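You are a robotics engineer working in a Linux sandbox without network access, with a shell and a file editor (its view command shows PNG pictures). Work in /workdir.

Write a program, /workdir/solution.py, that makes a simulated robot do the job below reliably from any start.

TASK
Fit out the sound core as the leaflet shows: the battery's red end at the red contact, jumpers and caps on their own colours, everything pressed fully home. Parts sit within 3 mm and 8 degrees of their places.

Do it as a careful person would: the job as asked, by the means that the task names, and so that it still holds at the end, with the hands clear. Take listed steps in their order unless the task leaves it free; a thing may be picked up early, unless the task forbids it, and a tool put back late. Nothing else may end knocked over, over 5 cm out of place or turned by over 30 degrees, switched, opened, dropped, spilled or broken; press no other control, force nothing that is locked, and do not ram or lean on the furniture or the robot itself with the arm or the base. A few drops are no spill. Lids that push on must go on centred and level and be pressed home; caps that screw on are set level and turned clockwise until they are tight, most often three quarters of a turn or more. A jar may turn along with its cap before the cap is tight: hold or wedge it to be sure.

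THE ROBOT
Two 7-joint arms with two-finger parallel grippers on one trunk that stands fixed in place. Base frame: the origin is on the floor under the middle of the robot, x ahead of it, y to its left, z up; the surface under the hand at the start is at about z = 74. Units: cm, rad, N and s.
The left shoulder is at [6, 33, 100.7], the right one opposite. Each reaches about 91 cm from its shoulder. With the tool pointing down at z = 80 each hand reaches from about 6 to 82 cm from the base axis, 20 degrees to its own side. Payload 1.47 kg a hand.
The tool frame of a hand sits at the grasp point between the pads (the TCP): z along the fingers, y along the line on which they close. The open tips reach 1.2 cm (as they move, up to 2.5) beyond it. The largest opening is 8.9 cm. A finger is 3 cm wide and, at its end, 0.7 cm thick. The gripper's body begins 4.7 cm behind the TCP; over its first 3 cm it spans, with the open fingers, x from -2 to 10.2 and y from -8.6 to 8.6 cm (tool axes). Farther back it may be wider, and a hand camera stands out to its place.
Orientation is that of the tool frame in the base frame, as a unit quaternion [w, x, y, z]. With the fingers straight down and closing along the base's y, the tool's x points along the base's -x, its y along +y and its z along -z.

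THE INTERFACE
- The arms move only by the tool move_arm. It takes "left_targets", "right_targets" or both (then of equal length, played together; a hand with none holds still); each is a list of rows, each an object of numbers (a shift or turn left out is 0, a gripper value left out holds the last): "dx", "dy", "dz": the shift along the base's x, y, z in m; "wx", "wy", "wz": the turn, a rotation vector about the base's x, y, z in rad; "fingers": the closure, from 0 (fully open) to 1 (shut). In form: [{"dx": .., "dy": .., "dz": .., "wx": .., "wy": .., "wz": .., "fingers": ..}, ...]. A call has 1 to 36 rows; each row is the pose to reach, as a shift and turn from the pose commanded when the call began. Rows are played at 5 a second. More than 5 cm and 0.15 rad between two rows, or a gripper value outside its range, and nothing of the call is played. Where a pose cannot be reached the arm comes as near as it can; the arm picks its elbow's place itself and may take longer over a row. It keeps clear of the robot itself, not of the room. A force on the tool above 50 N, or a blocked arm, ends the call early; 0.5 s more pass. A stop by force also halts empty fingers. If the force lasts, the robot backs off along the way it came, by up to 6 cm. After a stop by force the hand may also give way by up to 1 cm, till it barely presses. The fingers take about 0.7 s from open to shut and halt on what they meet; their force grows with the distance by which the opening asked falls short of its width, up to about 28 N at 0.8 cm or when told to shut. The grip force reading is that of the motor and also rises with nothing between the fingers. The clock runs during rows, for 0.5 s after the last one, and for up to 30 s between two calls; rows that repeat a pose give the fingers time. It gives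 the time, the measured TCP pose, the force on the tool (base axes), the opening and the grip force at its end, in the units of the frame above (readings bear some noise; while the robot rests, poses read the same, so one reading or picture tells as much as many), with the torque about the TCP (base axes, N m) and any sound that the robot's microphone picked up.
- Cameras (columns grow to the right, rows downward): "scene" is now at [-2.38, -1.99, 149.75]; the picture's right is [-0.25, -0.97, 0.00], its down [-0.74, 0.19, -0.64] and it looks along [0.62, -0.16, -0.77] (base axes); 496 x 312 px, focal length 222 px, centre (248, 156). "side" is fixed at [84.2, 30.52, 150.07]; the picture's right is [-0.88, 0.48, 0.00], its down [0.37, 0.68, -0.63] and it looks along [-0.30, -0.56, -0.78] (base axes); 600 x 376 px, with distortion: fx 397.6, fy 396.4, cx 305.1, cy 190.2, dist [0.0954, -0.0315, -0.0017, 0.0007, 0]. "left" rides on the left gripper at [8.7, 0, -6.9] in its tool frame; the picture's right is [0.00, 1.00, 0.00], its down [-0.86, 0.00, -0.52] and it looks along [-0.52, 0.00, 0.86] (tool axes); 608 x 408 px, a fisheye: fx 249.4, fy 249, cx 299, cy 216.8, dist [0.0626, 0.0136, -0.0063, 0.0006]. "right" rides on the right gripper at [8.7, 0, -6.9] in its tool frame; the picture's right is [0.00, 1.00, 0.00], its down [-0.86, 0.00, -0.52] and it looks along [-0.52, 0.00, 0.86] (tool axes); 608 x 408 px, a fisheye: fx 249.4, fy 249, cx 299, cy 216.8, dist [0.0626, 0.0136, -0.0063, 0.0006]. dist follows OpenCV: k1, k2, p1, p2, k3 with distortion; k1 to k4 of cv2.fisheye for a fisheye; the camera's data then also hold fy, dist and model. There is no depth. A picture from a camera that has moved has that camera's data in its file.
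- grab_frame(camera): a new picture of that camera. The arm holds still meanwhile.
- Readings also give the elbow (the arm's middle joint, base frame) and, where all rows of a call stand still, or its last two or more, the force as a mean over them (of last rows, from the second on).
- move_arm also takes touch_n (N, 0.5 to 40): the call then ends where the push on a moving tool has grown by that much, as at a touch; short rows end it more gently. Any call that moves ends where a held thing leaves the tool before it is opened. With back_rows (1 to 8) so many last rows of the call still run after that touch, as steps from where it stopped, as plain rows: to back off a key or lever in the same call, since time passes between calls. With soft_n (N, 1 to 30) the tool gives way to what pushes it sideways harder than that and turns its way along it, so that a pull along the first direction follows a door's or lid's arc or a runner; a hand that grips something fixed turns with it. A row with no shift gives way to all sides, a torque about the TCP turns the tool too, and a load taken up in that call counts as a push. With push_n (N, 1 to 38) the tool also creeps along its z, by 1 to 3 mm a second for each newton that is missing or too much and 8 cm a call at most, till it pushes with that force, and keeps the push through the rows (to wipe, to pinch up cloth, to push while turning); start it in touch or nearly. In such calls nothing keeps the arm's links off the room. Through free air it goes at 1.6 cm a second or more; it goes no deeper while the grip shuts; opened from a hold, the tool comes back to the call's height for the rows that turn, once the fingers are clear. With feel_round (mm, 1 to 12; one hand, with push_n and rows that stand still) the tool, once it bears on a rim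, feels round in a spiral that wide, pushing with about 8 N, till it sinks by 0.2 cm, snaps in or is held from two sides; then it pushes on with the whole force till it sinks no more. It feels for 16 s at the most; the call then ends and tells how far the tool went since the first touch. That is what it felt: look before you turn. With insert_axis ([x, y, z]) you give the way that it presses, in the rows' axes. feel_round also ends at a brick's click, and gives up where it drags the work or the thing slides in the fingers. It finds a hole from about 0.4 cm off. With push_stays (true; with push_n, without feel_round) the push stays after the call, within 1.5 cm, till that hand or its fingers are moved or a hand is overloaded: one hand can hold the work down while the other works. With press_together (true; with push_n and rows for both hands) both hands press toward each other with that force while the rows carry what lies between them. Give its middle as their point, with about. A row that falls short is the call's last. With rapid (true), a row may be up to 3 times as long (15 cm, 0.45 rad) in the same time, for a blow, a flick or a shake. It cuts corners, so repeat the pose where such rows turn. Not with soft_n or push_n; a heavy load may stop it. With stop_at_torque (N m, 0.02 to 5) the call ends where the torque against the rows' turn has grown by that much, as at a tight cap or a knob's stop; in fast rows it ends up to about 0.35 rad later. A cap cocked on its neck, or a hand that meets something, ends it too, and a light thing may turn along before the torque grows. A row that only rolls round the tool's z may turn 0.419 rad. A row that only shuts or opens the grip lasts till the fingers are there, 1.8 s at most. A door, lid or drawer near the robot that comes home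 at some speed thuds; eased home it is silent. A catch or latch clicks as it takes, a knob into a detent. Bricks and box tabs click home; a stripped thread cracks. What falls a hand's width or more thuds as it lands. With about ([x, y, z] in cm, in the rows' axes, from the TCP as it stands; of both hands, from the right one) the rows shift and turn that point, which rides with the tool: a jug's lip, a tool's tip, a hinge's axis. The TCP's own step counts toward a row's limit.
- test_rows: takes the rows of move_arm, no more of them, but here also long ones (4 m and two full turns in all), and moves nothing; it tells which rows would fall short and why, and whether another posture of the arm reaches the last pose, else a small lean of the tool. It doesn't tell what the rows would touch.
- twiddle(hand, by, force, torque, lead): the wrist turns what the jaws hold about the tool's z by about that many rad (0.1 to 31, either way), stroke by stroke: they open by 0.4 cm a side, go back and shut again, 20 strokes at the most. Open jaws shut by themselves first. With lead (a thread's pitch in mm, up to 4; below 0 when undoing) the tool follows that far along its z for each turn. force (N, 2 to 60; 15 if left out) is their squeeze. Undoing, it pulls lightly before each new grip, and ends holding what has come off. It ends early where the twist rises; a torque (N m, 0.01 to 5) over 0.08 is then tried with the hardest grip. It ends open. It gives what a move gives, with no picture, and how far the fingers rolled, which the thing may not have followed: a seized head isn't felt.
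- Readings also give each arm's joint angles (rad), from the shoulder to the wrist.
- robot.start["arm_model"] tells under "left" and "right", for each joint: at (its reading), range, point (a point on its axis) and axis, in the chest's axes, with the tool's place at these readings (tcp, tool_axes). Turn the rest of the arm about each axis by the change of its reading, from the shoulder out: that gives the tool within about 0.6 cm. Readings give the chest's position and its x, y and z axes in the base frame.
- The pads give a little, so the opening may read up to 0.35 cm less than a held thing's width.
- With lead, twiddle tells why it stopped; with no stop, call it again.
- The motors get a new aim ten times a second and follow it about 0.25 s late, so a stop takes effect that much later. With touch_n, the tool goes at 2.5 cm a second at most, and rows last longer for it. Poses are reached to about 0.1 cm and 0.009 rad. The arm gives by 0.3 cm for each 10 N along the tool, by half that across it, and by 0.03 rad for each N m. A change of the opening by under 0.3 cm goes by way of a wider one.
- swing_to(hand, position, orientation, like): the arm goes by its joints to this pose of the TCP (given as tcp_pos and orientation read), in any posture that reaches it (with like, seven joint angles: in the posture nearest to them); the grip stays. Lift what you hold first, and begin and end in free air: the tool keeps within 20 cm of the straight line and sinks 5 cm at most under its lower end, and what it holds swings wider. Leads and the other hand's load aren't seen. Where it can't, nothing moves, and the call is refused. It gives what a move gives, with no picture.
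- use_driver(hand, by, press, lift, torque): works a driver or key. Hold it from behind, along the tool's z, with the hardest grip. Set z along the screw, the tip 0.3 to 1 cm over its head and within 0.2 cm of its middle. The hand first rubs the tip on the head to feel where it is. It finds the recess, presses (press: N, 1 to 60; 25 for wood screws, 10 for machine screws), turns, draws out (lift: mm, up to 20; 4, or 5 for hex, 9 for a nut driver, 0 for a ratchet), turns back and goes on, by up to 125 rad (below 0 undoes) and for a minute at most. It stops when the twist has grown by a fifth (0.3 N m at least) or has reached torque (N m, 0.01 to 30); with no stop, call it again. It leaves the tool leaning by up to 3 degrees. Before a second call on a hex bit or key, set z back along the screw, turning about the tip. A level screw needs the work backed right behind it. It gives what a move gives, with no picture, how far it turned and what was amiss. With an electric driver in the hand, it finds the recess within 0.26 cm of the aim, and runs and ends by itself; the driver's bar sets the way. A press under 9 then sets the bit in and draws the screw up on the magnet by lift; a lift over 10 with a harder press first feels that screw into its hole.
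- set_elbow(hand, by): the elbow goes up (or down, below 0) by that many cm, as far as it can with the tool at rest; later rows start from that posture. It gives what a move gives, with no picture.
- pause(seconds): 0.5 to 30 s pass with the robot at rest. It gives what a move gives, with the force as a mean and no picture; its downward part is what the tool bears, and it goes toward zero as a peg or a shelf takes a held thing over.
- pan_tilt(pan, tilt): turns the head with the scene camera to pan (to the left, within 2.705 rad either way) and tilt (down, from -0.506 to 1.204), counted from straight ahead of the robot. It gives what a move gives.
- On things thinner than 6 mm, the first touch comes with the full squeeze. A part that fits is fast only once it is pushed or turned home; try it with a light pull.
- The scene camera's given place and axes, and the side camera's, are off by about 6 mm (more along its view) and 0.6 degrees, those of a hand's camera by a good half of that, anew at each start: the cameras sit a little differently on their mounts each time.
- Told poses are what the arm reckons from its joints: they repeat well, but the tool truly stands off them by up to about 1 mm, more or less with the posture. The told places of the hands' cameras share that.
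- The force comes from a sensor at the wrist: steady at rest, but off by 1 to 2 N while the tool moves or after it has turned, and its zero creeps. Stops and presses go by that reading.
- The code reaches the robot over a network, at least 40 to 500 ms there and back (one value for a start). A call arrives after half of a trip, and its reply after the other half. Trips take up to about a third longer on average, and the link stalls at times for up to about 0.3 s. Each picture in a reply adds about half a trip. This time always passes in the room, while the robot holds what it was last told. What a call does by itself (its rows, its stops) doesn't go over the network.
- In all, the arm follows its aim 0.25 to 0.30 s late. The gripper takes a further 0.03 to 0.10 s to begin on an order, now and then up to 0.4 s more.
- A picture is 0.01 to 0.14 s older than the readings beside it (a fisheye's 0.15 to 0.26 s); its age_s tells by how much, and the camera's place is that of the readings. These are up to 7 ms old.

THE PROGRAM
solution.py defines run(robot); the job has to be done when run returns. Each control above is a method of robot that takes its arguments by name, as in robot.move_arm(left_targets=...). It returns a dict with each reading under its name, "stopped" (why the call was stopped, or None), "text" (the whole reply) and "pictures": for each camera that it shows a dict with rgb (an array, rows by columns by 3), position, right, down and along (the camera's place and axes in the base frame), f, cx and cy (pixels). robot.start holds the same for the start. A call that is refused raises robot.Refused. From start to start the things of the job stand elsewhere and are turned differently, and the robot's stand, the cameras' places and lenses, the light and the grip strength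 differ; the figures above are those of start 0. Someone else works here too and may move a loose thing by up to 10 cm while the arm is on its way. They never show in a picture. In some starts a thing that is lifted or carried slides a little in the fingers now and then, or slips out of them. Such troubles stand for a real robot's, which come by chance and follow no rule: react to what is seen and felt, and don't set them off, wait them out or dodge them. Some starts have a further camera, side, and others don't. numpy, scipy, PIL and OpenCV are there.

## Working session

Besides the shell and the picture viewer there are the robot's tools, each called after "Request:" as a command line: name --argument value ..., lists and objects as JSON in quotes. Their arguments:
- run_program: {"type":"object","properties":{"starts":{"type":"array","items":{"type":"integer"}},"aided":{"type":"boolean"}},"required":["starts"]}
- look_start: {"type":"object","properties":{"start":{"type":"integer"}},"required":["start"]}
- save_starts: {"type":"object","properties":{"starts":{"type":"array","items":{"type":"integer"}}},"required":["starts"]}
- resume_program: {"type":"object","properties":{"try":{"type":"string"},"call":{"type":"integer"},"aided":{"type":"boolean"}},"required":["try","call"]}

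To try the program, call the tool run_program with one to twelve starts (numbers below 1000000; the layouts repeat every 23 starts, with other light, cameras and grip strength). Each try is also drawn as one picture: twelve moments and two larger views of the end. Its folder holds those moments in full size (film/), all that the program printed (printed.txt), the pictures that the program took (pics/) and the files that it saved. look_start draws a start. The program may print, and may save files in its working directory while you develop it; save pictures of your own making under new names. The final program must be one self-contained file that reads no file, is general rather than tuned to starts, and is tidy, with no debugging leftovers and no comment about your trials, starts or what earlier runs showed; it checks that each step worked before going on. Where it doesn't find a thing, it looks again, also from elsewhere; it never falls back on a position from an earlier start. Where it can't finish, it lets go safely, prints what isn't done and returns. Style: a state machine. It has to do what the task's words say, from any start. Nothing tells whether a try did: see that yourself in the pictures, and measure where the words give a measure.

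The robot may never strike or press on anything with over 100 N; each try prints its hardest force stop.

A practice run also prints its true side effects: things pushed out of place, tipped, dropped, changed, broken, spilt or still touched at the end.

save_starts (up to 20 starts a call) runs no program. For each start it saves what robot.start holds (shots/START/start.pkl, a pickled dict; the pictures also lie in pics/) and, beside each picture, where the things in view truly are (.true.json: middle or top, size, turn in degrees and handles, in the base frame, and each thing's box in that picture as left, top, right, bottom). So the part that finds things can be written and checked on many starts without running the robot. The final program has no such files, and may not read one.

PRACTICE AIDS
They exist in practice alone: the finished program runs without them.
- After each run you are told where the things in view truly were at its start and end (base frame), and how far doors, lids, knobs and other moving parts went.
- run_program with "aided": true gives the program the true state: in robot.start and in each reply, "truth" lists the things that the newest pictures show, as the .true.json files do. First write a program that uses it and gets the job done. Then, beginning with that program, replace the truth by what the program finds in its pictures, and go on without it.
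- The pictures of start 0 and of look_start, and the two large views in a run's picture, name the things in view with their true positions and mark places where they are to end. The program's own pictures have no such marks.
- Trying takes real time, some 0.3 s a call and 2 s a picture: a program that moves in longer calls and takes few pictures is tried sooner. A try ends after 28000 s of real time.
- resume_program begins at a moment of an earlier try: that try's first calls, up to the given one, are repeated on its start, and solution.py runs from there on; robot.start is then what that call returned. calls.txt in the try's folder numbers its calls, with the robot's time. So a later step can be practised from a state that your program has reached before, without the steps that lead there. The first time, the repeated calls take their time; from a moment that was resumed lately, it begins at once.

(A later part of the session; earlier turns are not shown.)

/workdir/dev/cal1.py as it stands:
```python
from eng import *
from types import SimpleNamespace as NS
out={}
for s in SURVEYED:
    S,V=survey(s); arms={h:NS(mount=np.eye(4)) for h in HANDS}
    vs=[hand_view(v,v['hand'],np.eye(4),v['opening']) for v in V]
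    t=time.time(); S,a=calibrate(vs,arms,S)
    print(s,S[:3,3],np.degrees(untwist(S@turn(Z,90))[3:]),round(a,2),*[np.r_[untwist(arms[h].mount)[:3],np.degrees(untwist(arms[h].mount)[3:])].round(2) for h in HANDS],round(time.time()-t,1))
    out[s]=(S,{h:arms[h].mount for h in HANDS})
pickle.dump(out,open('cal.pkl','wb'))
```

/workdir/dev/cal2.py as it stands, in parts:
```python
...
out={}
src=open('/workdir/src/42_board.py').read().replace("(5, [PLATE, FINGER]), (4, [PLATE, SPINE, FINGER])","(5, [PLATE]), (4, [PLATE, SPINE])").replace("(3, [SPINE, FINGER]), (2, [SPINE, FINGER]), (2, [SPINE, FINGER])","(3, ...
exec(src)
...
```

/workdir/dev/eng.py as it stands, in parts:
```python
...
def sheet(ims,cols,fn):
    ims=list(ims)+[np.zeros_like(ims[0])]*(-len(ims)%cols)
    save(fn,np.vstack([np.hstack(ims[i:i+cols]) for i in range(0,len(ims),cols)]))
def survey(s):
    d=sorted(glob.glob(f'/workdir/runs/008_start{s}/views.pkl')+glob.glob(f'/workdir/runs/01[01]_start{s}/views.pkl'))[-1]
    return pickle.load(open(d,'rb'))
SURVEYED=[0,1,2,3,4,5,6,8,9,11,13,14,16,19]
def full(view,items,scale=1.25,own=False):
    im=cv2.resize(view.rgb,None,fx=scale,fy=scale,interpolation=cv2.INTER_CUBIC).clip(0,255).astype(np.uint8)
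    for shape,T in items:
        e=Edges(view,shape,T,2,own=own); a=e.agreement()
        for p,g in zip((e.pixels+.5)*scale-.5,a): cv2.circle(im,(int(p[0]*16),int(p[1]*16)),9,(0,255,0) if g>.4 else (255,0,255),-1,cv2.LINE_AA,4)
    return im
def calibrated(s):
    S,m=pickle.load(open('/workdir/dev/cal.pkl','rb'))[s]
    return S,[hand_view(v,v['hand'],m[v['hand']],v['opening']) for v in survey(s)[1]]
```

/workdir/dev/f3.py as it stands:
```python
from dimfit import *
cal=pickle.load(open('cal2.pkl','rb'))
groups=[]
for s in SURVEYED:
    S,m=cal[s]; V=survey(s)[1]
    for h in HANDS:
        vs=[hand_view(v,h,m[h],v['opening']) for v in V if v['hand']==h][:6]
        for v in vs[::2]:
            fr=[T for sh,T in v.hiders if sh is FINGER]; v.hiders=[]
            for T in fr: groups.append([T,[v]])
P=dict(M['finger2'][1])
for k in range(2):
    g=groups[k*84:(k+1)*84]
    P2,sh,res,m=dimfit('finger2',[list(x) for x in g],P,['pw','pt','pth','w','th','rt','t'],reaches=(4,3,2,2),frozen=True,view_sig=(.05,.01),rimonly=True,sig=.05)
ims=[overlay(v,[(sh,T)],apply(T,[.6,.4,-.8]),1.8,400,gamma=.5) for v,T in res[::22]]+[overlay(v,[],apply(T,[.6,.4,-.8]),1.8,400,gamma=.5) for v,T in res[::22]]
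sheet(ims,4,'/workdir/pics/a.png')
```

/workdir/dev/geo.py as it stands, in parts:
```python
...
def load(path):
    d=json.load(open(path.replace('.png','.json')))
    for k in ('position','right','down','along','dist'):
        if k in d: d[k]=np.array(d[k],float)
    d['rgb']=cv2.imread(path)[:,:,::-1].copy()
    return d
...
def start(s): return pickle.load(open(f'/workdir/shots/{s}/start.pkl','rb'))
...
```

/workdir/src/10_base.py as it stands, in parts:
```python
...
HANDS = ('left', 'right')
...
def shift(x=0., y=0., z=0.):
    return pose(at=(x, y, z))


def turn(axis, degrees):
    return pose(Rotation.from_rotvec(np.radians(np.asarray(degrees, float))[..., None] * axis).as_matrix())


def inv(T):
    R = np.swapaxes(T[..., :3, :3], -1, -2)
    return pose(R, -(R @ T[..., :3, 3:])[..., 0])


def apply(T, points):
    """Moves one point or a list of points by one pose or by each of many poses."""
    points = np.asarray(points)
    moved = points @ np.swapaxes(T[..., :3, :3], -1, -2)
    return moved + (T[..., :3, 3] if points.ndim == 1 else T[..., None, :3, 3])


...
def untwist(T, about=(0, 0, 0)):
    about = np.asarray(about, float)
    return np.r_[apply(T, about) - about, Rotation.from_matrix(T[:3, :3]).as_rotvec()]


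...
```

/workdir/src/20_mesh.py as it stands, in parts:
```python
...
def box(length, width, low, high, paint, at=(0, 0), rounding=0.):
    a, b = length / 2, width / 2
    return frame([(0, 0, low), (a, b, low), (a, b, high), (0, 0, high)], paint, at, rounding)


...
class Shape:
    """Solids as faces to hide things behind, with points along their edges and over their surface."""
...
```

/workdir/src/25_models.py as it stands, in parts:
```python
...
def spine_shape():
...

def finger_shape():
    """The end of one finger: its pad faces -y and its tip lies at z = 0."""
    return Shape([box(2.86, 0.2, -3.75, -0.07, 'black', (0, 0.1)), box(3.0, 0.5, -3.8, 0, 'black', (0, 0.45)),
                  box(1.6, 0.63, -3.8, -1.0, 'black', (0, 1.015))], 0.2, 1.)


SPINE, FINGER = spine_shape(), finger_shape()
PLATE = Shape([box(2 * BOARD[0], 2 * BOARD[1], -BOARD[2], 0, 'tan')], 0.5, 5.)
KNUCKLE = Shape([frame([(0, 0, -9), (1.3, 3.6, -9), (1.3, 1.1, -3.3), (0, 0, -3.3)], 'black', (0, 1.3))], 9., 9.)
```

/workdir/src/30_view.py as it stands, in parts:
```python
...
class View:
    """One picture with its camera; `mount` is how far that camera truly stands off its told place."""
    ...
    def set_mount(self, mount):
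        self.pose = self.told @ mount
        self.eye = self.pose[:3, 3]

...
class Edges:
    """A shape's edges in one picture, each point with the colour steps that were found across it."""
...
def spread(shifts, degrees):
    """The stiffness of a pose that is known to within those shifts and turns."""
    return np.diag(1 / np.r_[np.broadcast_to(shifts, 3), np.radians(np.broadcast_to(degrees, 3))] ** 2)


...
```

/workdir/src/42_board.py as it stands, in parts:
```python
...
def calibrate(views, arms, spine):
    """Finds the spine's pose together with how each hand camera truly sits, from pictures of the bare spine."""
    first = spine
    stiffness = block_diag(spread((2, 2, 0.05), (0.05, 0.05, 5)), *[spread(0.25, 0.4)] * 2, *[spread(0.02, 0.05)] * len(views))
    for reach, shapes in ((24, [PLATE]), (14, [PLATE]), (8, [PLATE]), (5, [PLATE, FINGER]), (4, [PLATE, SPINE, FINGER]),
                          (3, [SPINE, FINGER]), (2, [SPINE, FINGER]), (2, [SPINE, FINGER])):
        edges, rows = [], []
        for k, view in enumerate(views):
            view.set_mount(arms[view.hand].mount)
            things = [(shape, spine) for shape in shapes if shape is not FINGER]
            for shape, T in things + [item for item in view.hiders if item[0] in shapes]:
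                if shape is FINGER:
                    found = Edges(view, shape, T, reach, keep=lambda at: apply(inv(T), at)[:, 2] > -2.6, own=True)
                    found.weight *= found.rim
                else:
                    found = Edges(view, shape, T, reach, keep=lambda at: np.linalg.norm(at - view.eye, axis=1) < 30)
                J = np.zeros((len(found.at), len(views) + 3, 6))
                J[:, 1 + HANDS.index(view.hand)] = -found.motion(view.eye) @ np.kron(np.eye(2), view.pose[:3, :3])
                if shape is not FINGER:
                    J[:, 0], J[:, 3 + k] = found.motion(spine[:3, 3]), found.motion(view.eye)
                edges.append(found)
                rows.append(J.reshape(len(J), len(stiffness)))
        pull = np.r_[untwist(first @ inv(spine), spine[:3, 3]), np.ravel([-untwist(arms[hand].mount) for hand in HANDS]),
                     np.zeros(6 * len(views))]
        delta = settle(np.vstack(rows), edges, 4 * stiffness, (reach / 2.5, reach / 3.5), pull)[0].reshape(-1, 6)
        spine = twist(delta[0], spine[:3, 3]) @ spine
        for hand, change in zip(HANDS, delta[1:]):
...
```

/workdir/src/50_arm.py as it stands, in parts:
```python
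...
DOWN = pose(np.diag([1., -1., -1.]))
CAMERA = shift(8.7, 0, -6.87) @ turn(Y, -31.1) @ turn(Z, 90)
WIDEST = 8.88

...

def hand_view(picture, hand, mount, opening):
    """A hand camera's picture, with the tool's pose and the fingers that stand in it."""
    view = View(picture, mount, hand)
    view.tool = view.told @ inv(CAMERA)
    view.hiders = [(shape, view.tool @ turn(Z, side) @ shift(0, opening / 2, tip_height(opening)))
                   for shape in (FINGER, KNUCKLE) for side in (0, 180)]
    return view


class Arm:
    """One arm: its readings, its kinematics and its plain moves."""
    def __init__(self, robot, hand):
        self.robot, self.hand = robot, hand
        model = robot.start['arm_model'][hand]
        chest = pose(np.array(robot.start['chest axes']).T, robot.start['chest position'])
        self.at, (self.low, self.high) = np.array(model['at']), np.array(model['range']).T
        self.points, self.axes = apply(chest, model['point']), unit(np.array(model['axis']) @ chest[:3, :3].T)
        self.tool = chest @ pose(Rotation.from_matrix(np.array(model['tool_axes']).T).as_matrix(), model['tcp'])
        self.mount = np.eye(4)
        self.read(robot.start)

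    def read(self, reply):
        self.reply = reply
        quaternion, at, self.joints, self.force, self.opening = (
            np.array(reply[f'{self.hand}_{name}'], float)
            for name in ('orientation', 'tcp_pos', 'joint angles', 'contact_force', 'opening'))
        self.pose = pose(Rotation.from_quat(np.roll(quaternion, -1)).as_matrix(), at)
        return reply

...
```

View /workdir/pics/a.png

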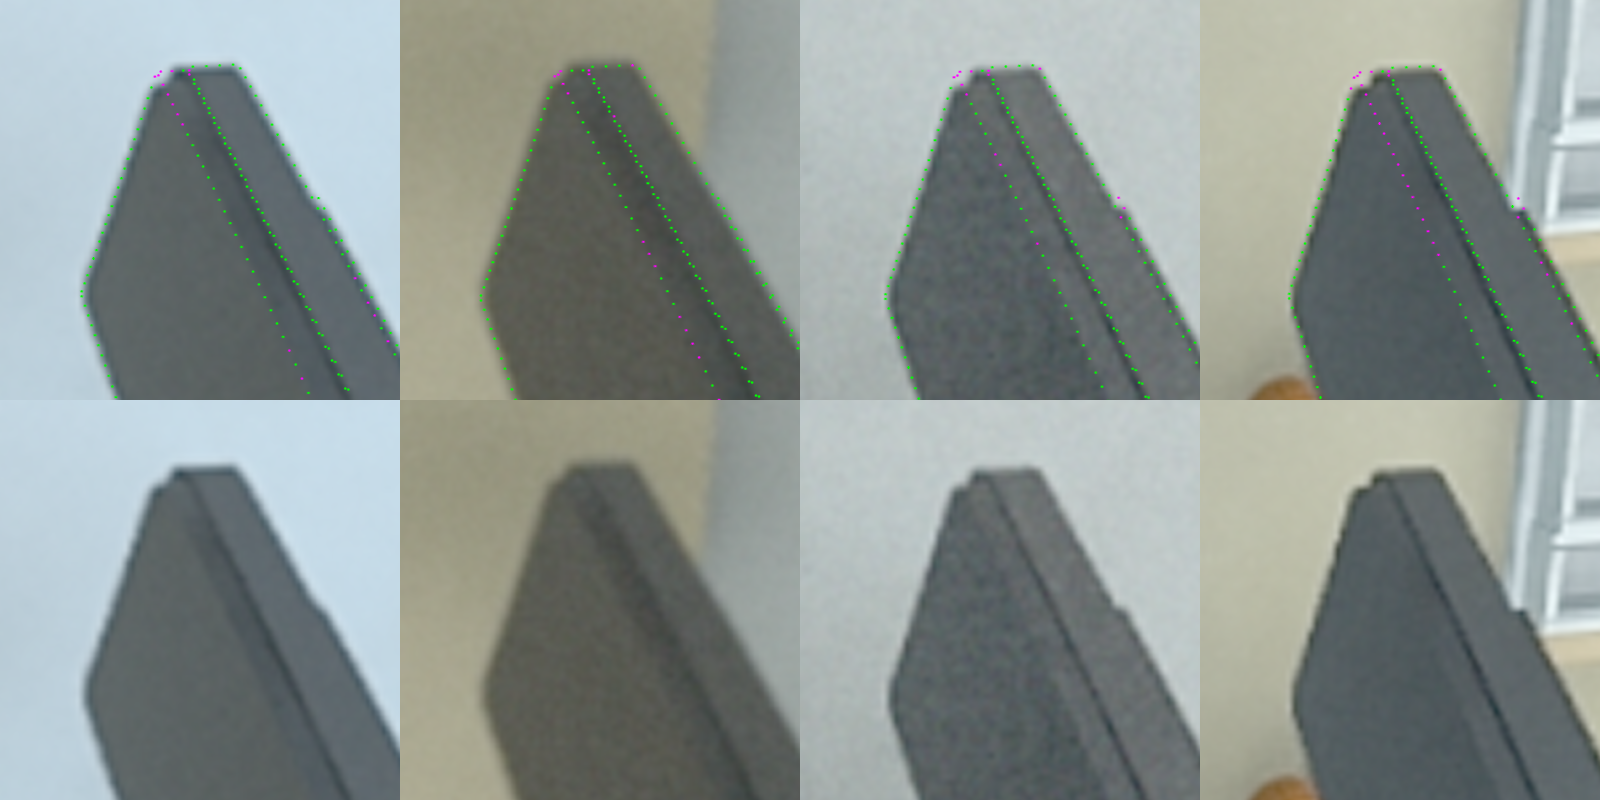

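```bash
cd /workdir/dev; sed -i "s/^P=dict(M\['finger2'\]\[1\])/P=dict(M['finger2'][1],pw=1.35,pth=.3,th=.8,rp=0.,rq=0.,rz=1.1,pt=.08)/; s/\['pw','pt','pth','w','th','rt','t'\]/['g','pw','pt','th','rt','t']/" f3.py; python f3.py
```

```text
finger2 agree 0.58 g=0.059 pw=1.485 pt=-0.020 th=0.795 rt=1.387 t=-0.063
 view corr rms [0.027 0.023 0.015 0.    0.    0.   ] mount [-0.  0. -0.  0. -0.  0.]
finger2 agree 0.62 g=0.044 pw=1.472 pt=-0.010 th=0.782 rt=1.379 t=-0.063
 view corr rms [0.017 0.016 0.011 0.    0.    0.   ] mount [-0.  0. -0. -0. -0.  0.]
```

View /workdir/pics/a.png

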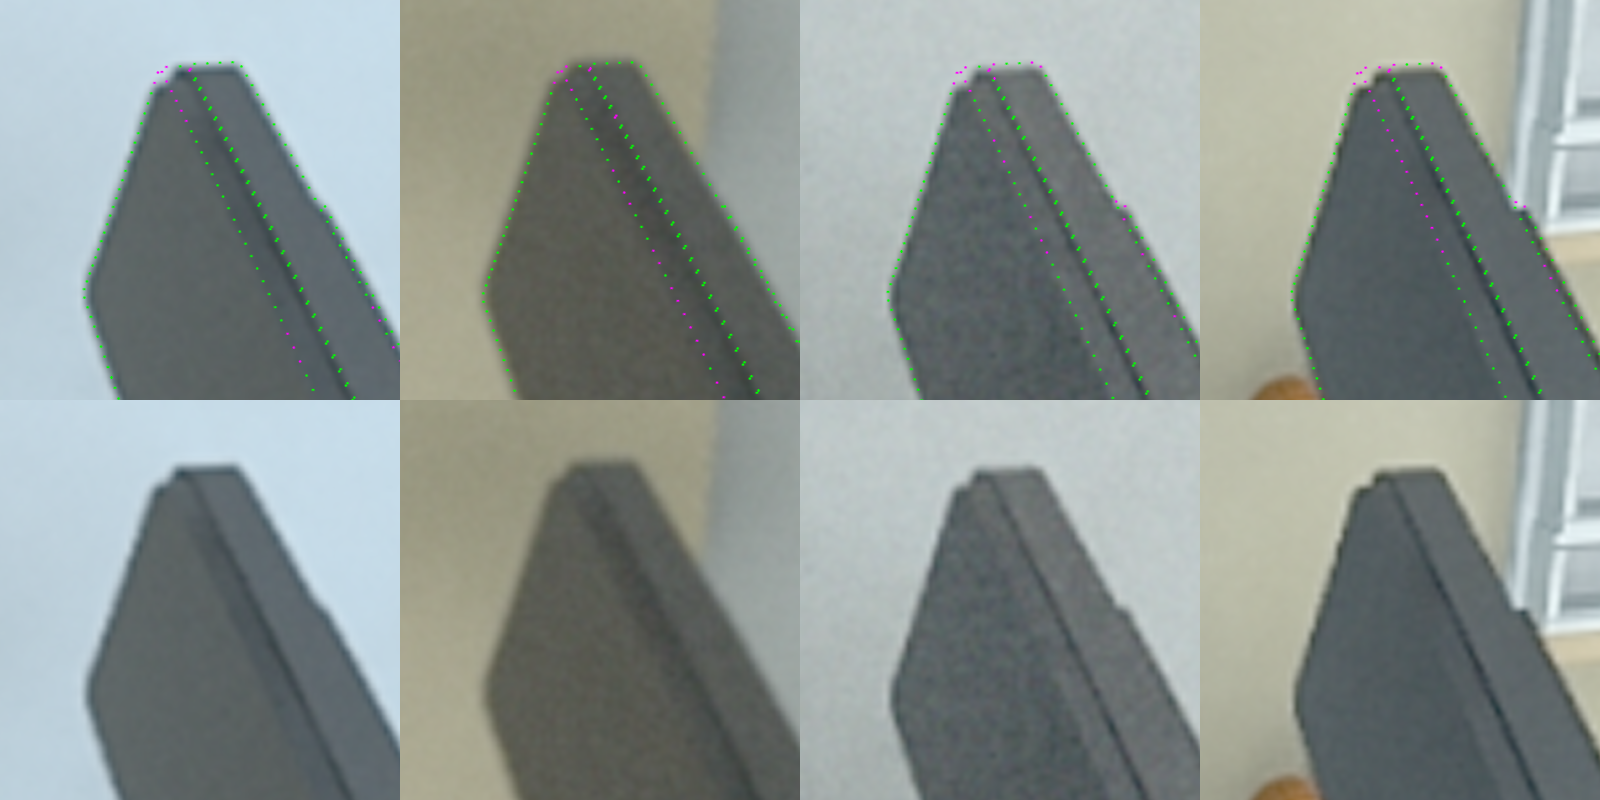

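```bash
cd /workdir; python - <<'E'
p='src/25_models.py'; s=open(p).read()
a=s.index("    return Shape([box(2.86, 0.2"); b=s.index("SPINE, FINGER =")
s=s[:a]+"""    return Shape([box(2.72, 0.33, -3.75, -0.075, 'black', (-0.08 * side, 0.165), 0.05),
                  box(2.88, 0.51, -3.8, 0, 'black', (0, 0.585), 0.05), box(1.6, 0.53, -3.8, -1.1, 'black', (0, 1.105))], 0.2, 1.)


"""+s[b:]
s=s.replace("def finger_shape():","def finger_shape(side):").replace("SPINE, FINGER = spine_shape(), finger_shape()","SPINE, FINGERS = spine_shape(), (finger_shape(1), finger_shape(-1))")
s=s.replace("""KNUCKLE = ""","""FITTINGS = Shape([box(2.32, 2.32, 0, 1.08, 'wood', (4, 7.5))]
                 + [box(0.46, 0.46, 0, 0.65, 'wood', (-26 + x, -7.5 + y)) for x in (2.52, -2.52) for y in (1.12, -1.12)])
KNUCKLE = """)
open(p,'w').write(s)
p='src/50_arm.py'; s=open(p).read()
s=s.replace("for shape in (FINGER, KNUCKLE) for side in (0, 180)]","for finger, side in zip(FINGERS, (0, 180)) for shape in (finger, KNUCKLE)]")
open(p,'w').write(s)
p='src/42_board.py'; s=open(p).read()
a=s.index("    for reach, shapes in"); b=s.index("                J = np.zeros")
s=s[:a]+"""    for reach in (24, 14, 8, 5, 4, 3, 2, 2):
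        edges, rows = [], []
        for k, view in enumerate(views):
            view.set_mount(arms[view.hand].mount)
            things = [(PLATE, spine)] + [(SPINE, spine)] * (reach <= 4)
            for shape, T in things + [item for item in view.hiders if item[0] in FINGERS and reach <= 4]:
                if shape in FINGERS:
                    found = Edges(view, shape, T, reach, keep=lambda at: apply(inv(T), at)[:, 2] > -2.6, own=True)
                    found.weight *= found.rim
                else:
                    found = Edges(view, shape, T, reach, keep=lambda at: np.linalg.norm(at - view.eye, axis=1) < 30)
"""+s[b:]
s=s.replace("if shape is not FINGER:","if shape not in FINGERS:").replace("spread(0.25, 0.4)","spread((0.3, 0.3, 0.6), 0.4)").replace("(2, 2, 0.05)","(2, 2, 0.03)")
open(p,'w').write(s)
E
cd dev; python cal1.py
```

```text
0 [ 60.763 -15.174  75.051] [-0.04   0.046 -0.107] 0.62 [-0.04  0.11 -0.07 -0.07  0.11  0.02] [-0.09  0.07 -0.28 -0.   -0.17 -0.27] 2.6
1 [ 60.762 -10.167  75.041] [-0.024  0.037  0.047] 0.57 [-0.03  0.54 -1.24  0.38 -0.05 -0.18] [0.1  0.11 0.39 0.1  0.22 0.01] 2.7
2 [60.834 -5.24  75.116] [-0.021 -0.014  0.027] 0.65 [-0.18  0.13 -0.14  0.2  -0.3   0.02] [ 0.31  0.23 -0.33  0.05 -0.17 -0.12] 2.7
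3 [60.792  9.739 75.04 ] [-0.036 -0.017 -0.027] 0.6 [-0.57  0.1   0.31 -0.03  0.16  0.09] [-0.1   0.03 -0.56 -0.32  0.09 -0.2 ] 2.7
4 [60.821 -0.196 75.065] [-0.017 -0.021 -0.146] 0.65 [-0.13 -0.16 -0.82 -0.04 -0.22  0.21] [ 0.4   0.15  0.14  0.34  0.46 -0.24] 2.7
5 [ 65.826 -15.225  75.095] [-0.026 -0.02  -0.157] 0.56 [-0.24  0.38  0.06  0.11  0.28  0.03] [-0.08  0.15  0.22  0.23  0.48 -0.03] 3.1
6 [ 60.837 -15.204  75.095] [ 0.004 -0.081 -0.075] 0.56 [ 0.2  -0.12 -0.38 -0.28 -0.17 -0.08] [-0.24  0.06  0.69  0.4  -0.34  0.17] 4.0
8 [ 60.784 -15.211  75.055] [-0.044 -0.003 -0.108] 0.64 [-0.23  0.1   0.2  -0.29  0.33  0.21] [ 0.02 -0.09  0.45  0.04  0.04  0.62] 3.9
9 [60.8   -5.166 75.074] [ 0.003 -0.041 -0.08 ] 0.6 [0.34 0.06 0.26 0.38 0.14 0.06] [-0.2   0.48  0.33 -0.16  0.12 -0.08] 3.9
11 [ 60.833 -10.202  75.035] [-0.075 -0.052 -0.078] 0.58 [ 0.04  0.22 -0.08 -0.23  0.07  0.1 ] [ 0.03  0.21 -0.17  0.26  0.26  0.09] 3.8
13 [ 60.767 -15.173  75.084] [ 0.003 -0.024  0.056] 0.61 [ 0.6   0.05 -0.12 -0.26  0.06  0.11] [-0.11  0.17 -0.14  0.29 -0.08  0.3 ] 3.6
14 [ 60.833 -10.2    75.128] [-0.007 -0.011 -0.254] 0.52 [ 0.45  0.16 -0.26 -0.55 -0.06  0.34] [-0.31  0.29  0.45  0.44  0.17  0.24] 3.3
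16 [60.782 -0.235 75.107] [ 0.057  0.044 -0.101] 0.65 [ 0.04 -0.06  0.54  0.23 -0.07  0.04] [ 0.18  0.27 -0.07  0.03 -0.    0.2 ] 3.7
19 [ 60.733 -20.19   75.037] [-0.016  0.024 -0.192] 0.5 [ 0.43 -0.14  0.04  0.25  0.17  0.29] [-0.06  0.09  0.06  0.14  0.15 -0.05] 3.6
```

```bash
cd /workdir; python - <<'E'
p='src/42_board.py'; s=open(p).read()
s=s.replace("for reach in (24, 14, 8, 5, 4, 3, 2, 2):","for stage, reach in enumerate((24, 14, 8, 5, 3, 3, 4, 2, 2)):").replace("[(SPINE, spine)] * (reach <= 4)","[(SPINE, spine)] * (stage > 3)").replace("item[0] in FINGERS and reach <= 4]","item[0] in FINGERS and stage > 5]")
open(p,'w').write(s)
E
cd dev; python cal1.py
```

```text
0 [ 60.763 -15.174  75.051] [-0.041  0.046 -0.108] 0.62 [-0.04  0.11 -0.07 -0.07  0.11  0.02] [-0.09  0.07 -0.28 -0.   -0.17 -0.27] 4.5
1 [ 60.759 -10.172  75.041] [-0.017  0.031  0.055] 0.57 [-0.03  0.52 -1.23  0.35 -0.07 -0.15] [0.09 0.11 0.39 0.09 0.23 0.  ] 4.7
2 [60.834 -5.24  75.116] [-0.021 -0.014  0.027] 0.65 [-0.18  0.13 -0.14  0.2  -0.3   0.02] [ 0.31  0.23 -0.33  0.05 -0.17 -0.12] 4.0
3 [60.792  9.739 75.039] [-0.037 -0.017 -0.027] 0.6 [-0.57  0.1   0.31 -0.03  0.16  0.09] [-0.1   0.03 -0.56 -0.32  0.09 -0.2 ] 4.0
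4 [60.821 -0.196 75.064] [-0.017 -0.021 -0.147] 0.65 [-0.13 -0.16 -0.82 -0.04 -0.22  0.21] [ 0.4   0.15  0.14  0.34  0.46 -0.24] 4.2
5 [ 65.826 -15.225  75.095] [-0.026 -0.02  -0.157] 0.56 [-0.24  0.38  0.06  0.11  0.28  0.03] [-0.08  0.15  0.22  0.23  0.48 -0.03] 4.5
6 [ 60.837 -15.204  75.095] [ 0.005 -0.081 -0.075] 0.56 [ 0.2  -0.12 -0.38 -0.28 -0.17 -0.08] [-0.24  0.06  0.69  0.4  -0.34  0.17] 3.6
8 [ 60.784 -15.211  75.055] [-0.044 -0.003 -0.108] 0.64 [-0.23  0.1   0.21 -0.29  0.33  0.21] [ 0.02 -0.09  0.45  0.04  0.04  0.62] 3.6
9 [60.8   -5.166 75.074] [ 0.003 -0.042 -0.081] 0.6 [0.34 0.06 0.26 0.38 0.14 0.06] [-0.2   0.48  0.33 -0.16  0.12 -0.08] 3.4
11 [ 60.833 -10.202  75.035] [-0.075 -0.051 -0.078] 0.58 [ 0.04  0.22 -0.08 -0.23  0.07  0.1 ] [ 0.03  0.21 -0.17  0.26  0.26  0.09] 3.4
13 [ 60.767 -15.173  75.084] [ 0.003 -0.024  0.056] 0.61 [ 0.6   0.05 -0.12 -0.26  0.06  0.11] [-0.11  0.17 -0.14  0.29 -0.08  0.3 ] 3.3
14 [ 60.834 -10.2    75.129] [-0.005 -0.01  -0.255] 0.52 [ 0.45  0.16 -0.26 -0.55 -0.07  0.34] [-0.31  0.29  0.45  0.45  0.17  0.23] 3.6
16 [60.782 -0.235 75.107] [ 0.056  0.044 -0.101] 0.65 [ 0.04 -0.06  0.54  0.23 -0.07  0.04] [ 0.18  0.27 -0.07  0.03 -0.    0.2 ] 3.1
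19 [ 60.735 -20.192  75.039] [-0.021  0.028 -0.192] 0.49 [ 0.43 -0.14  0.04  0.25  0.19  0.31] [-0.06  0.09  0.06  0.14  0.15 -0.05] 3.2
```

```bash
cd /workdir/dev; cat > v2.py <<'E'
from eng import *
s=1; ims=[]
for f in ('cal.pkl','cal2.pkl'):
    S,m=pickle.load(open(f,'rb'))[s]
    V=[hand_view(v,v['hand'],m[v['hand']],v['opening']) for v in survey(s)[1]]
    for i in (10,17):
        v=V[i]; ims.append(full(v,[(PLATE,S),(SPINE,S),(FITTINGS,S)]+[h for h in v.hiders if h[0] in FINGERS],1.5,own=True))
sheet(ims,2,'/workdir/pics/a.png')
E
python v2.py
```

```text
(no output)
```

View /workdir/pics/a.png

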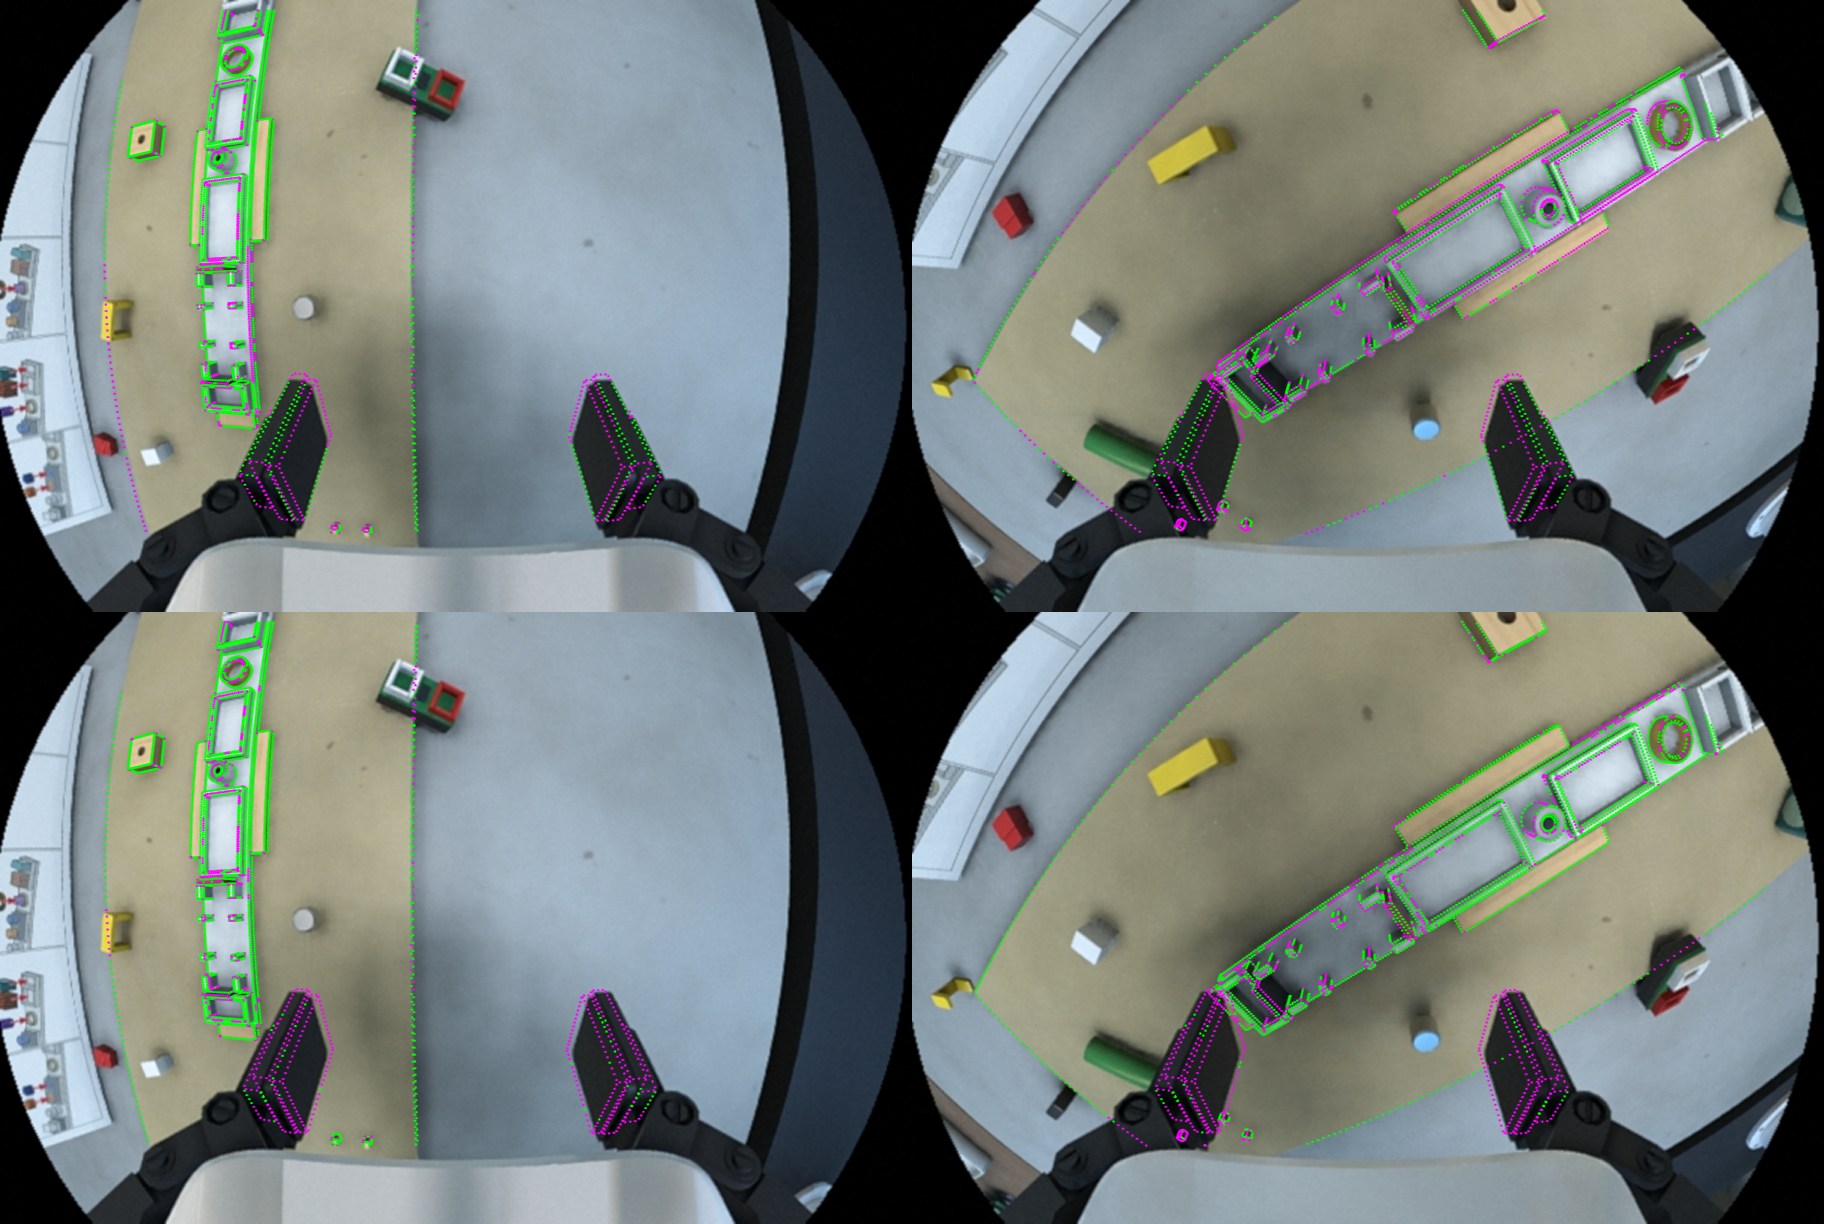

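```bash
cd /workdir/dev; cat > v3.py <<'E'
from eng import *
for s in SURVEYED:
    V=survey(s)[1]
    for h in HANDS:
        d=np.array([untwist(inv(CAMERA)@inv(v['tool'])@View(v).told) for v in V if v['hand']==h]); d[:,3:]=np.degrees(d[:,3:])
        v=[v for v in V if v['hand']==h][0]
        print(s,h,d.mean(0).round(2),d.std(0).round(2),round(v['f'],1),round(v['fy'],1),v['cx'],v['cy'],np.round(v['dist'],3),v['opening'])
E
python v3.py
```

```text
0 left [-0.06  0.06 -0.02 -0.04  0.05 -0.05] [0.07 0.04 0.03 0.05 0.06 0.05] 249.4 249.0 299.0 216.8 [ 0.063  0.014 -0.006  0.001] 8.88
0 right [-0.    0.06  0.01 -0.08  0.02 -0.08] [0.03 0.02 0.02 0.07 0.06 0.07] 249.4 249.0 299.0 216.8 [ 0.063  0.014 -0.006  0.001] 8.88
1 left [ 0.    0.03  0.44 -0.07 -0.   -0.  ] [0.04 0.05 0.03 0.05 0.08 0.06] 249.4 249.0 299.0 216.8 [ 0.063  0.014 -0.006  0.001] 8.87
1 right [-0.01  0.05  0.02 -0.03 -0.04  0.  ] [0.03 0.04 0.01 0.07 0.08 0.07] 249.4 249.0 299.0 216.8 [ 0.063  0.014 -0.006  0.001] 8.87
2 left [ 0.03  0.04 -0.02 -0.09 -0.01 -0.02] [0.04 0.05 0.02 0.05 0.05 0.06] 249.4 249.0 299.0 216.8 [ 0.063  0.014 -0.006  0.001] 8.89
2 right [ 0.    0.03  0.02 -0.07 -0.04 -0.01] [0.02 0.04 0.04 0.05 0.05 0.06] 249.4 249.0 299.0 216.8 [ 0.063  0.014 -0.006  0.001] 8.89
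3 left [ 0.02  0.01 -0.03  0.01 -0.04  0.  ] [0.04 0.04 0.01 0.08 0.08 0.05] 249.4 249.0 299.0 216.8 [ 0.063  0.014 -0.006  0.001] 8.88
3 right [ 0.    0.03  0.   -0.05  0.04  0.03] [0.02 0.02 0.01 0.09 0.06 0.06] 249.4 249.0 299.0 216.8 [ 0.063  0.014 -0.006  0.001] 8.88
4 left [-0.02  0.03  0.01 -0.02  0.02  0.08] [0.05 0.06 0.04 0.06 0.07 0.06] 249.4 249.0 299.0 216.8 [ 0.063  0.014 -0.006  0.001] 8.87
4 right [-0.    0.05  0.02 -0.08  0.    0.06] [0.04 0.03 0.02 0.05 0.1  0.06] 249.4 249.0 299.0 216.8 [ 0.063  0.014 -0.006  0.001] 8.87
5 left [-0.02  0.01 -0.04 -0.03 -0.08  0.05] [0.06 0.06 0.04 0.06 0.08 0.04] 249.4 249.0 299.0 216.8 [ 0.063  0.014 -0.006  0.001] 8.88
5 right [-0.01  0.02  0.02 -0.05 -0.01  0.04] [0.04 0.03 0.01 0.04 0.1  0.07] 249.4 249.0 299.0 216.8 [ 0.063  0.014 -0.006  0.001] 8.88
6 left [-0.    0.08 -0.02  0.02 -0.06  0.04] [0.05 0.04 0.02 0.1  0.08 0.07] 249.4 249.0 299.0 216.8 [ 0.063  0.014 -0.006  0.001] 8.89
6 right [0.01 0.04 0.   0.02 0.03 0.  ] [0.03 0.04 0.04 0.11 0.09 0.08] 249.4 249.0 299.0 216.8 [ 0.063  0.014 -0.006  0.001] 8.89
8 left [-0.05  0.03 -0.01 -0.03  0.03 -0.05] [0.06 0.06 0.02 0.07 0.03 0.03] 249.4 249.0 299.0 216.8 [ 0.063  0.014 -0.006  0.001] 8.87
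8 right [ 0.01  0.04  0.03 -0.04 -0.03 -0.04] [0.03 0.04 0.02 0.02 0.03 0.04] 249.4 249.0 299.0 216.8 [ 0.063  0.014 -0.006  0.001] 8.87
9 left [-0.01  0.09 -0.03 -0.04  0.03  0.01] [0.04 0.04 0.04 0.04 0.04 0.07] 249.4 249.0 299.0 216.8 [ 0.063  0.014 -0.006  0.001] 8.88
9 right [ 0.01  0.06  0.   -0.05 -0.02  0.02] [0.03 0.03 0.02 0.05 0.07 0.05] 249.4 249.0 299.0 216.8 [ 0.063  0.014 -0.006  0.001] 8.88
11 left [-0.02  0.03 -0.03 -0.03  0.02 -0.03] [0.03 0.05 0.02 0.05 0.06 0.03] 249.4 249.0 299.0 216.8 [ 0.063  0.014 -0.006  0.001] 8.88
11 right [-0.    0.06  0.01 -0.04  0.01 -0.03] [0.02 0.03 0.01 0.06 0.05 0.05] 249.4 249.0 299.0 216.8 [ 0.063  0.014 -0.006  0.001] 8.88
13 left [ 0.01  0.11 -0.01 -0.06  0.02 -0.03] [0.06 0.04 0.04 0.05 0.08 0.04] 249.4 249.0 299.0 216.8 [ 0.063  0.014 -0.006  0.001] 8.88
13 right [ 0.03  0.03  0.01 -0.04 -0.02 -0.05] [0.02 0.02 0.02 0.06 0.05 0.06] 249.4 249.0 299.0 216.8 [ 0.063  0.014 -0.006  0.001] 8.88
14 left [-0.04  0.02 -0.01 -0.12  0.01  0.03] [0.06 0.06 0.05 0.06 0.09 0.04] 249.4 249.0 299.0 216.8 [ 0.063  0.014 -0.006  0.001] 8.9
14 right [-0.01  0.05  0.03 -0.07 -0.06  0.07] [0.04 0.05 0.02 0.07 0.05 0.04] 249.4 249.0 299.0 216.8 [ 0.063  0.014 -0.006  0.001] 8.9
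16 left [ 0.    0.01 -0.04 -0.1   0.02 -0.09] [0.04 0.05 0.03 0.07 0.06 0.07] 249.4 249.0 299.0 216.8 [ 0.063  0.014 -0.006  0.001] 8.88
16 right [-0.    0.04  0.01 -0.06 -0.04 -0.09] [0.03 0.03 0.02 0.08 0.07 0.04] 249.4 249.0 299.0 216.8 [ 0.063  0.014 -0.006  0.001] 8.88
19 left [-0.02  0.01 -0.01 -0.07  0.04 -0.05] [0.07 0.04 0.02 0.05 0.07 0.05] 249.4 249.0 299.0 216.8 [ 0.063  0.014 -0.006  0.001] 8.88
19 right [-0.02  0.05  0.03 -0.1  -0.03 -0.06] [0.03 0.04 0.01 0.05 0.07 0.04] 249.4 249.0 299.0 216.8 [ 0.063  0.014 -0.006  0.001] 8.88
```

```bash
cd /workdir; python - <<'E'
p='src/50_arm.py'; s=open(p).read()
s=s.replace("CAMERA = shift(8.7, 0, -6.87) @ turn(Y, -31.1) @ turn(Z, 90)\n","")
s=s.replace("def hand_view(picture, hand, mount, opening):","def hand_view(picture, arm, opening):").replace("View(picture, mount, hand)\n    view.tool = view.told @ inv(CAMERA)","View(picture, arm.mount, arm.hand)\n    view.tool = view.told @ inv(arm.camera)")
s=s.replace("""        self.mount = np.eye(4)
        self.read(robot.start)
""","""        self.read(robot.start)
        self.camera, self.mount = inv(self.pose) @ View(robot.start['pictures'][hand]).told, np.eye(4)
""")
open(p,'w').write(s)
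p='dev/eng.py'; s=open(p).read()
a=s.index("def calibrated(s)")
s=s[:a]+'''from types import SimpleNamespace as NS
CAMERA = shift(8.7, 0, -6.87) @ turn(Y, -31.1) @ turn(Z, 90)
def arms_of(s): return {h:Arm(NS(start=geo.start(s)),h) for h in HANDS}
def calibrated(s):
    S,m=pickle.load(open('/workdir/dev/cal.pkl','rb'))[s]; A=arms_of(s)
    for h in HANDS: A[h].mount=m[h]
    return S,[hand_view(v,A[v['hand']],v['opening']) for v in survey(s)[1]]
'''
open(p,'w').write(s)
p='dev/cal1.py'; s=open(p).read()
s=s.replace("arms={h:NS(mount=np.eye(4)) for h in HANDS}","arms=arms_of(s)").replace("hand_view(v,v['hand'],np.eye(4),v['opening'])","hand_view(v,arms[v['hand']],v['opening'])")
open(p,'w').write(s)
E
cd dev; python - <<'E'
from eng import *
for s in list(range(26))+[46]:
    A=arms_of(s); print(s,*[(untwist(inv(CAMERA)@A[h].camera)*[1,1,1,57,57,57]).round(2) for h in HANDS])
E
python cal1.py
```

```text
0 [ 0.03  0.07  0.01  0.04 -0.03 -0.05] [-0.02 -0.01 -0.01  0.03  0.02 -0.06]
1 [-0.06  0.09  0.5  -0.02  0.1   0.03] [ 0.01 -0.   -0.   -0.02  0.11 -0.02]
2 [-0.08  0.03 -0.05 -0.06  0.06 -0.01] [ 0.04  0.06 -0.01  0.03  0.04 -0.  ]
3 [-0.08  0.08  0.01 -0.06 -0.04  0.02] [-0.    0.03 -0.01 -0.08 -0.04 -0.08]
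4 [-0.02  0.13  0.06 -0.05 -0.04 -0.01] [-0.03  0.01  0.01  0.   -0.07  0.07]
5 [-0.04  0.13  0.02 -0.13 -0.05  0.07] [ 0.    0.02 -0.01 -0.04 -0.01 -0.03]
6 [ 0.02  0.   -0.03 -0.14  0.01  0.  ] [-0.03  0.05  0.01 -0.18  0.03 -0.01]
7 [ 0.05  0.02 -0.05 -0.01  0.04 -0.02] [-0.02  0.02  0.01  0.04  0.06 -0.08]
8 [ 0.03  0.1   0.03 -0.05  0.06 -0.07] [ 0.01 -0.02  0.01 -0.08 -0.01 -0.01]
9 [ 0.09  0.04 -0.01  0.05 -0.01 -0.01] [-0.01  0.05 -0.01 -0.01  0.03  0.02]
10 [ 0.07  0.03 -0.   -0.02  0.07 -0.1 ] [-0.03  0.03 -0.   -0.07 -0.   -0.08]
11 [ 0.02  0.1  -0.02 -0.06 -0.   -0.09] [ 0.    0.06  0.01  0.03 -0.07 -0.05]
12 [ 0.04  0.14  0.05 -0.04 -0.03 -0.08] [-0.    0.01  0.03 -0.05  0.04 -0.04]
13 [ 0.01  0.02 -0.03 -0.08  0.06 -0.1 ] [-0.    0.03  0.02 -0.01  0.05 -0.05]
14 [0.04 0.13 0.03 0.08 0.05 0.03] [-0.01 -0.   -0.    0.03 -0.01  0.06]
15 [-0.07  0.05  0.   -0.14 -0.03  0.02] [ 0.03  0.05  0.02 -0.14 -0.01  0.02]
16 [-0.06  0.1  -0.01  0.08  0.12 -0.08] [ 0.01 -0.01  0.02 -0.01  0.12 -0.12]
17 [-0.06 -0.   -0.04  0.   -0.06 -0.  ] [ 0.03  0.05 -0.    0.06  0.02  0.06]
18 [-0.03  0.01 -0.06 -0.02 -0.   -0.06] [ 0.01  0.03  0.02 -0.07  0.01 -0.14]
19 [-0.01  0.13  0.    0.09 -0.03 -0.09] [ 0.02 -0.    0.03  0.07  0.03  0.01]
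20 [-0.06 -0.01 -0.04  0.    0.03 -0.08] [ 0.03  0.07  0.03 -0.02 -0.04 -0.07]
21 [ 0.09  0.03 -0.01  0.01 -0.08  0.01] [-0.04  0.01  0.03 -0.01 -0.05 -0.01]
22 [-0.03 -0.04 -0.03 -0.08 -0.   -0.01] [-0.04  0.07  0.04 -0.08 -0.02 -0.04]
23 [-0.03 -0.01 -0.04 -0.06  0.03  0.04] [ 0.03  0.08 -0.01 -0.03  0.03  0.05]
24 [ 0.03  0.09  0.03 -0.13 -0.07 -0.04] [-0.02 -0.    0.01 -0.06 -0.04 -0.07]
25 [-0.02  0.11  0.02  0.02 -0.04 -0.01] [ 0.03 -0.   -0.01  0.   -0.08  0.02]
46 [-0.05 -0.   -0.05  0.06  0.05  0.  ] [-0.01  0.05  0.01  0.07  0.01 -0.02]
0 [ 60.767 -15.176  75.045] [-0.04   0.053 -0.121] 0.6 [-0.07  0.04 -0.07 -0.2   0.15  0.04] [-0.08  0.08 -0.27  0.03 -0.19 -0.27] 3.8
1 [ 60.775 -10.207  75.029] [0.027 0.05  0.013] 0.59 [ 0.04  0.12 -1.33 -0.47 -0.2  -0.17] [0.06 0.1  0.4  0.06 0.27 0.08] 4.0
2 [60.835 -5.243 75.073] [-0.03  -0.004  0.036] 0.62 [-0.11  0.09 -0.1   0.15 -0.39 -0.04] [ 0.25  0.16 -0.31 -0.08 -0.09 -0.08] 3.7
3 [60.798  9.727 75.013] [-0.023  0.008 -0.006] 0.58 [-0.48  0.    0.31 -0.2   0.06  0.01] [-0.1  -0.03 -0.54 -0.42  0.11 -0.19] 4.5
4 [60.836 -0.206 75.058] [ 0.004  0.002 -0.146] 0.63 [-0.1  -0.33 -0.85 -0.35 -0.28  0.18] [ 0.46  0.14  0.14  0.32  0.39 -0.27] 5.4
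5 [ 65.839 -15.236  75.061] [-0.018 -0.007 -0.153] 0.54 [-0.16  0.19  0.07 -0.27  0.17 -0.02] [-0.09  0.12  0.24  0.16  0.5  -0.01] 3.6
6 [ 60.848 -15.2    75.059] [-0.011 -0.072 -0.06 ] 0.55 [ 0.17 -0.14 -0.34 -0.3  -0.13 -0.08] [-0.22 -0.04  0.7   0.22 -0.34  0.16] 4.3
8 [ 60.793 -15.206  75.051] [-0.047  0.014 -0.133] 0.61 [-0.29 -0.03  0.19 -0.55  0.37  0.25] [ 0.01 -0.09  0.45  0.05  0.04  0.64] 4.2
9 [60.811 -5.158 75.048] [-0.014 -0.028 -0.103] 0.58 [0.24 0.01 0.28 0.31 0.23 0.13] [-0.19  0.42  0.34 -0.27  0.11 -0.07] 4.4
11 [ 60.849 -10.206  74.996] [-0.084 -0.028 -0.078] 0.58 [ 0.01  0.09 -0.05 -0.44  0.11  0.12] [ 0.04  0.14 -0.16  0.16  0.28  0.09] 4.0
13 [ 60.773 -15.168  75.07 ] [-0.016 -0.013  0.046] 0.6 [ 0.56  0.02 -0.1  -0.3   0.11  0.14] [-0.12  0.12 -0.14  0.19 -0.05  0.33] 3.5
14 [ 60.868 -10.221  75.114] [ 0.037  0.031 -0.261] 0.5 [ 0.39  0.01 -0.28 -0.79  0.02  0.33] [-0.29  0.29  0.46  0.45  0.17  0.29] 4.0
16 [60.784 -0.236 75.096] [ 0.042  0.057 -0.125] 0.64 [ 0.07 -0.15  0.55  0.05 -0.13  0.02] [ 0.13  0.27 -0.08  0.02  0.06  0.27] 4.3
19 [ 60.734 -20.193  75.058] [-0.044  0.008 -0.202] 0.49 [ 0.45 -0.32  0.06 -0.15  0.17  0.33] [-0.08  0.1   0.04  0.14  0.18 -0.03] 4.8
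```

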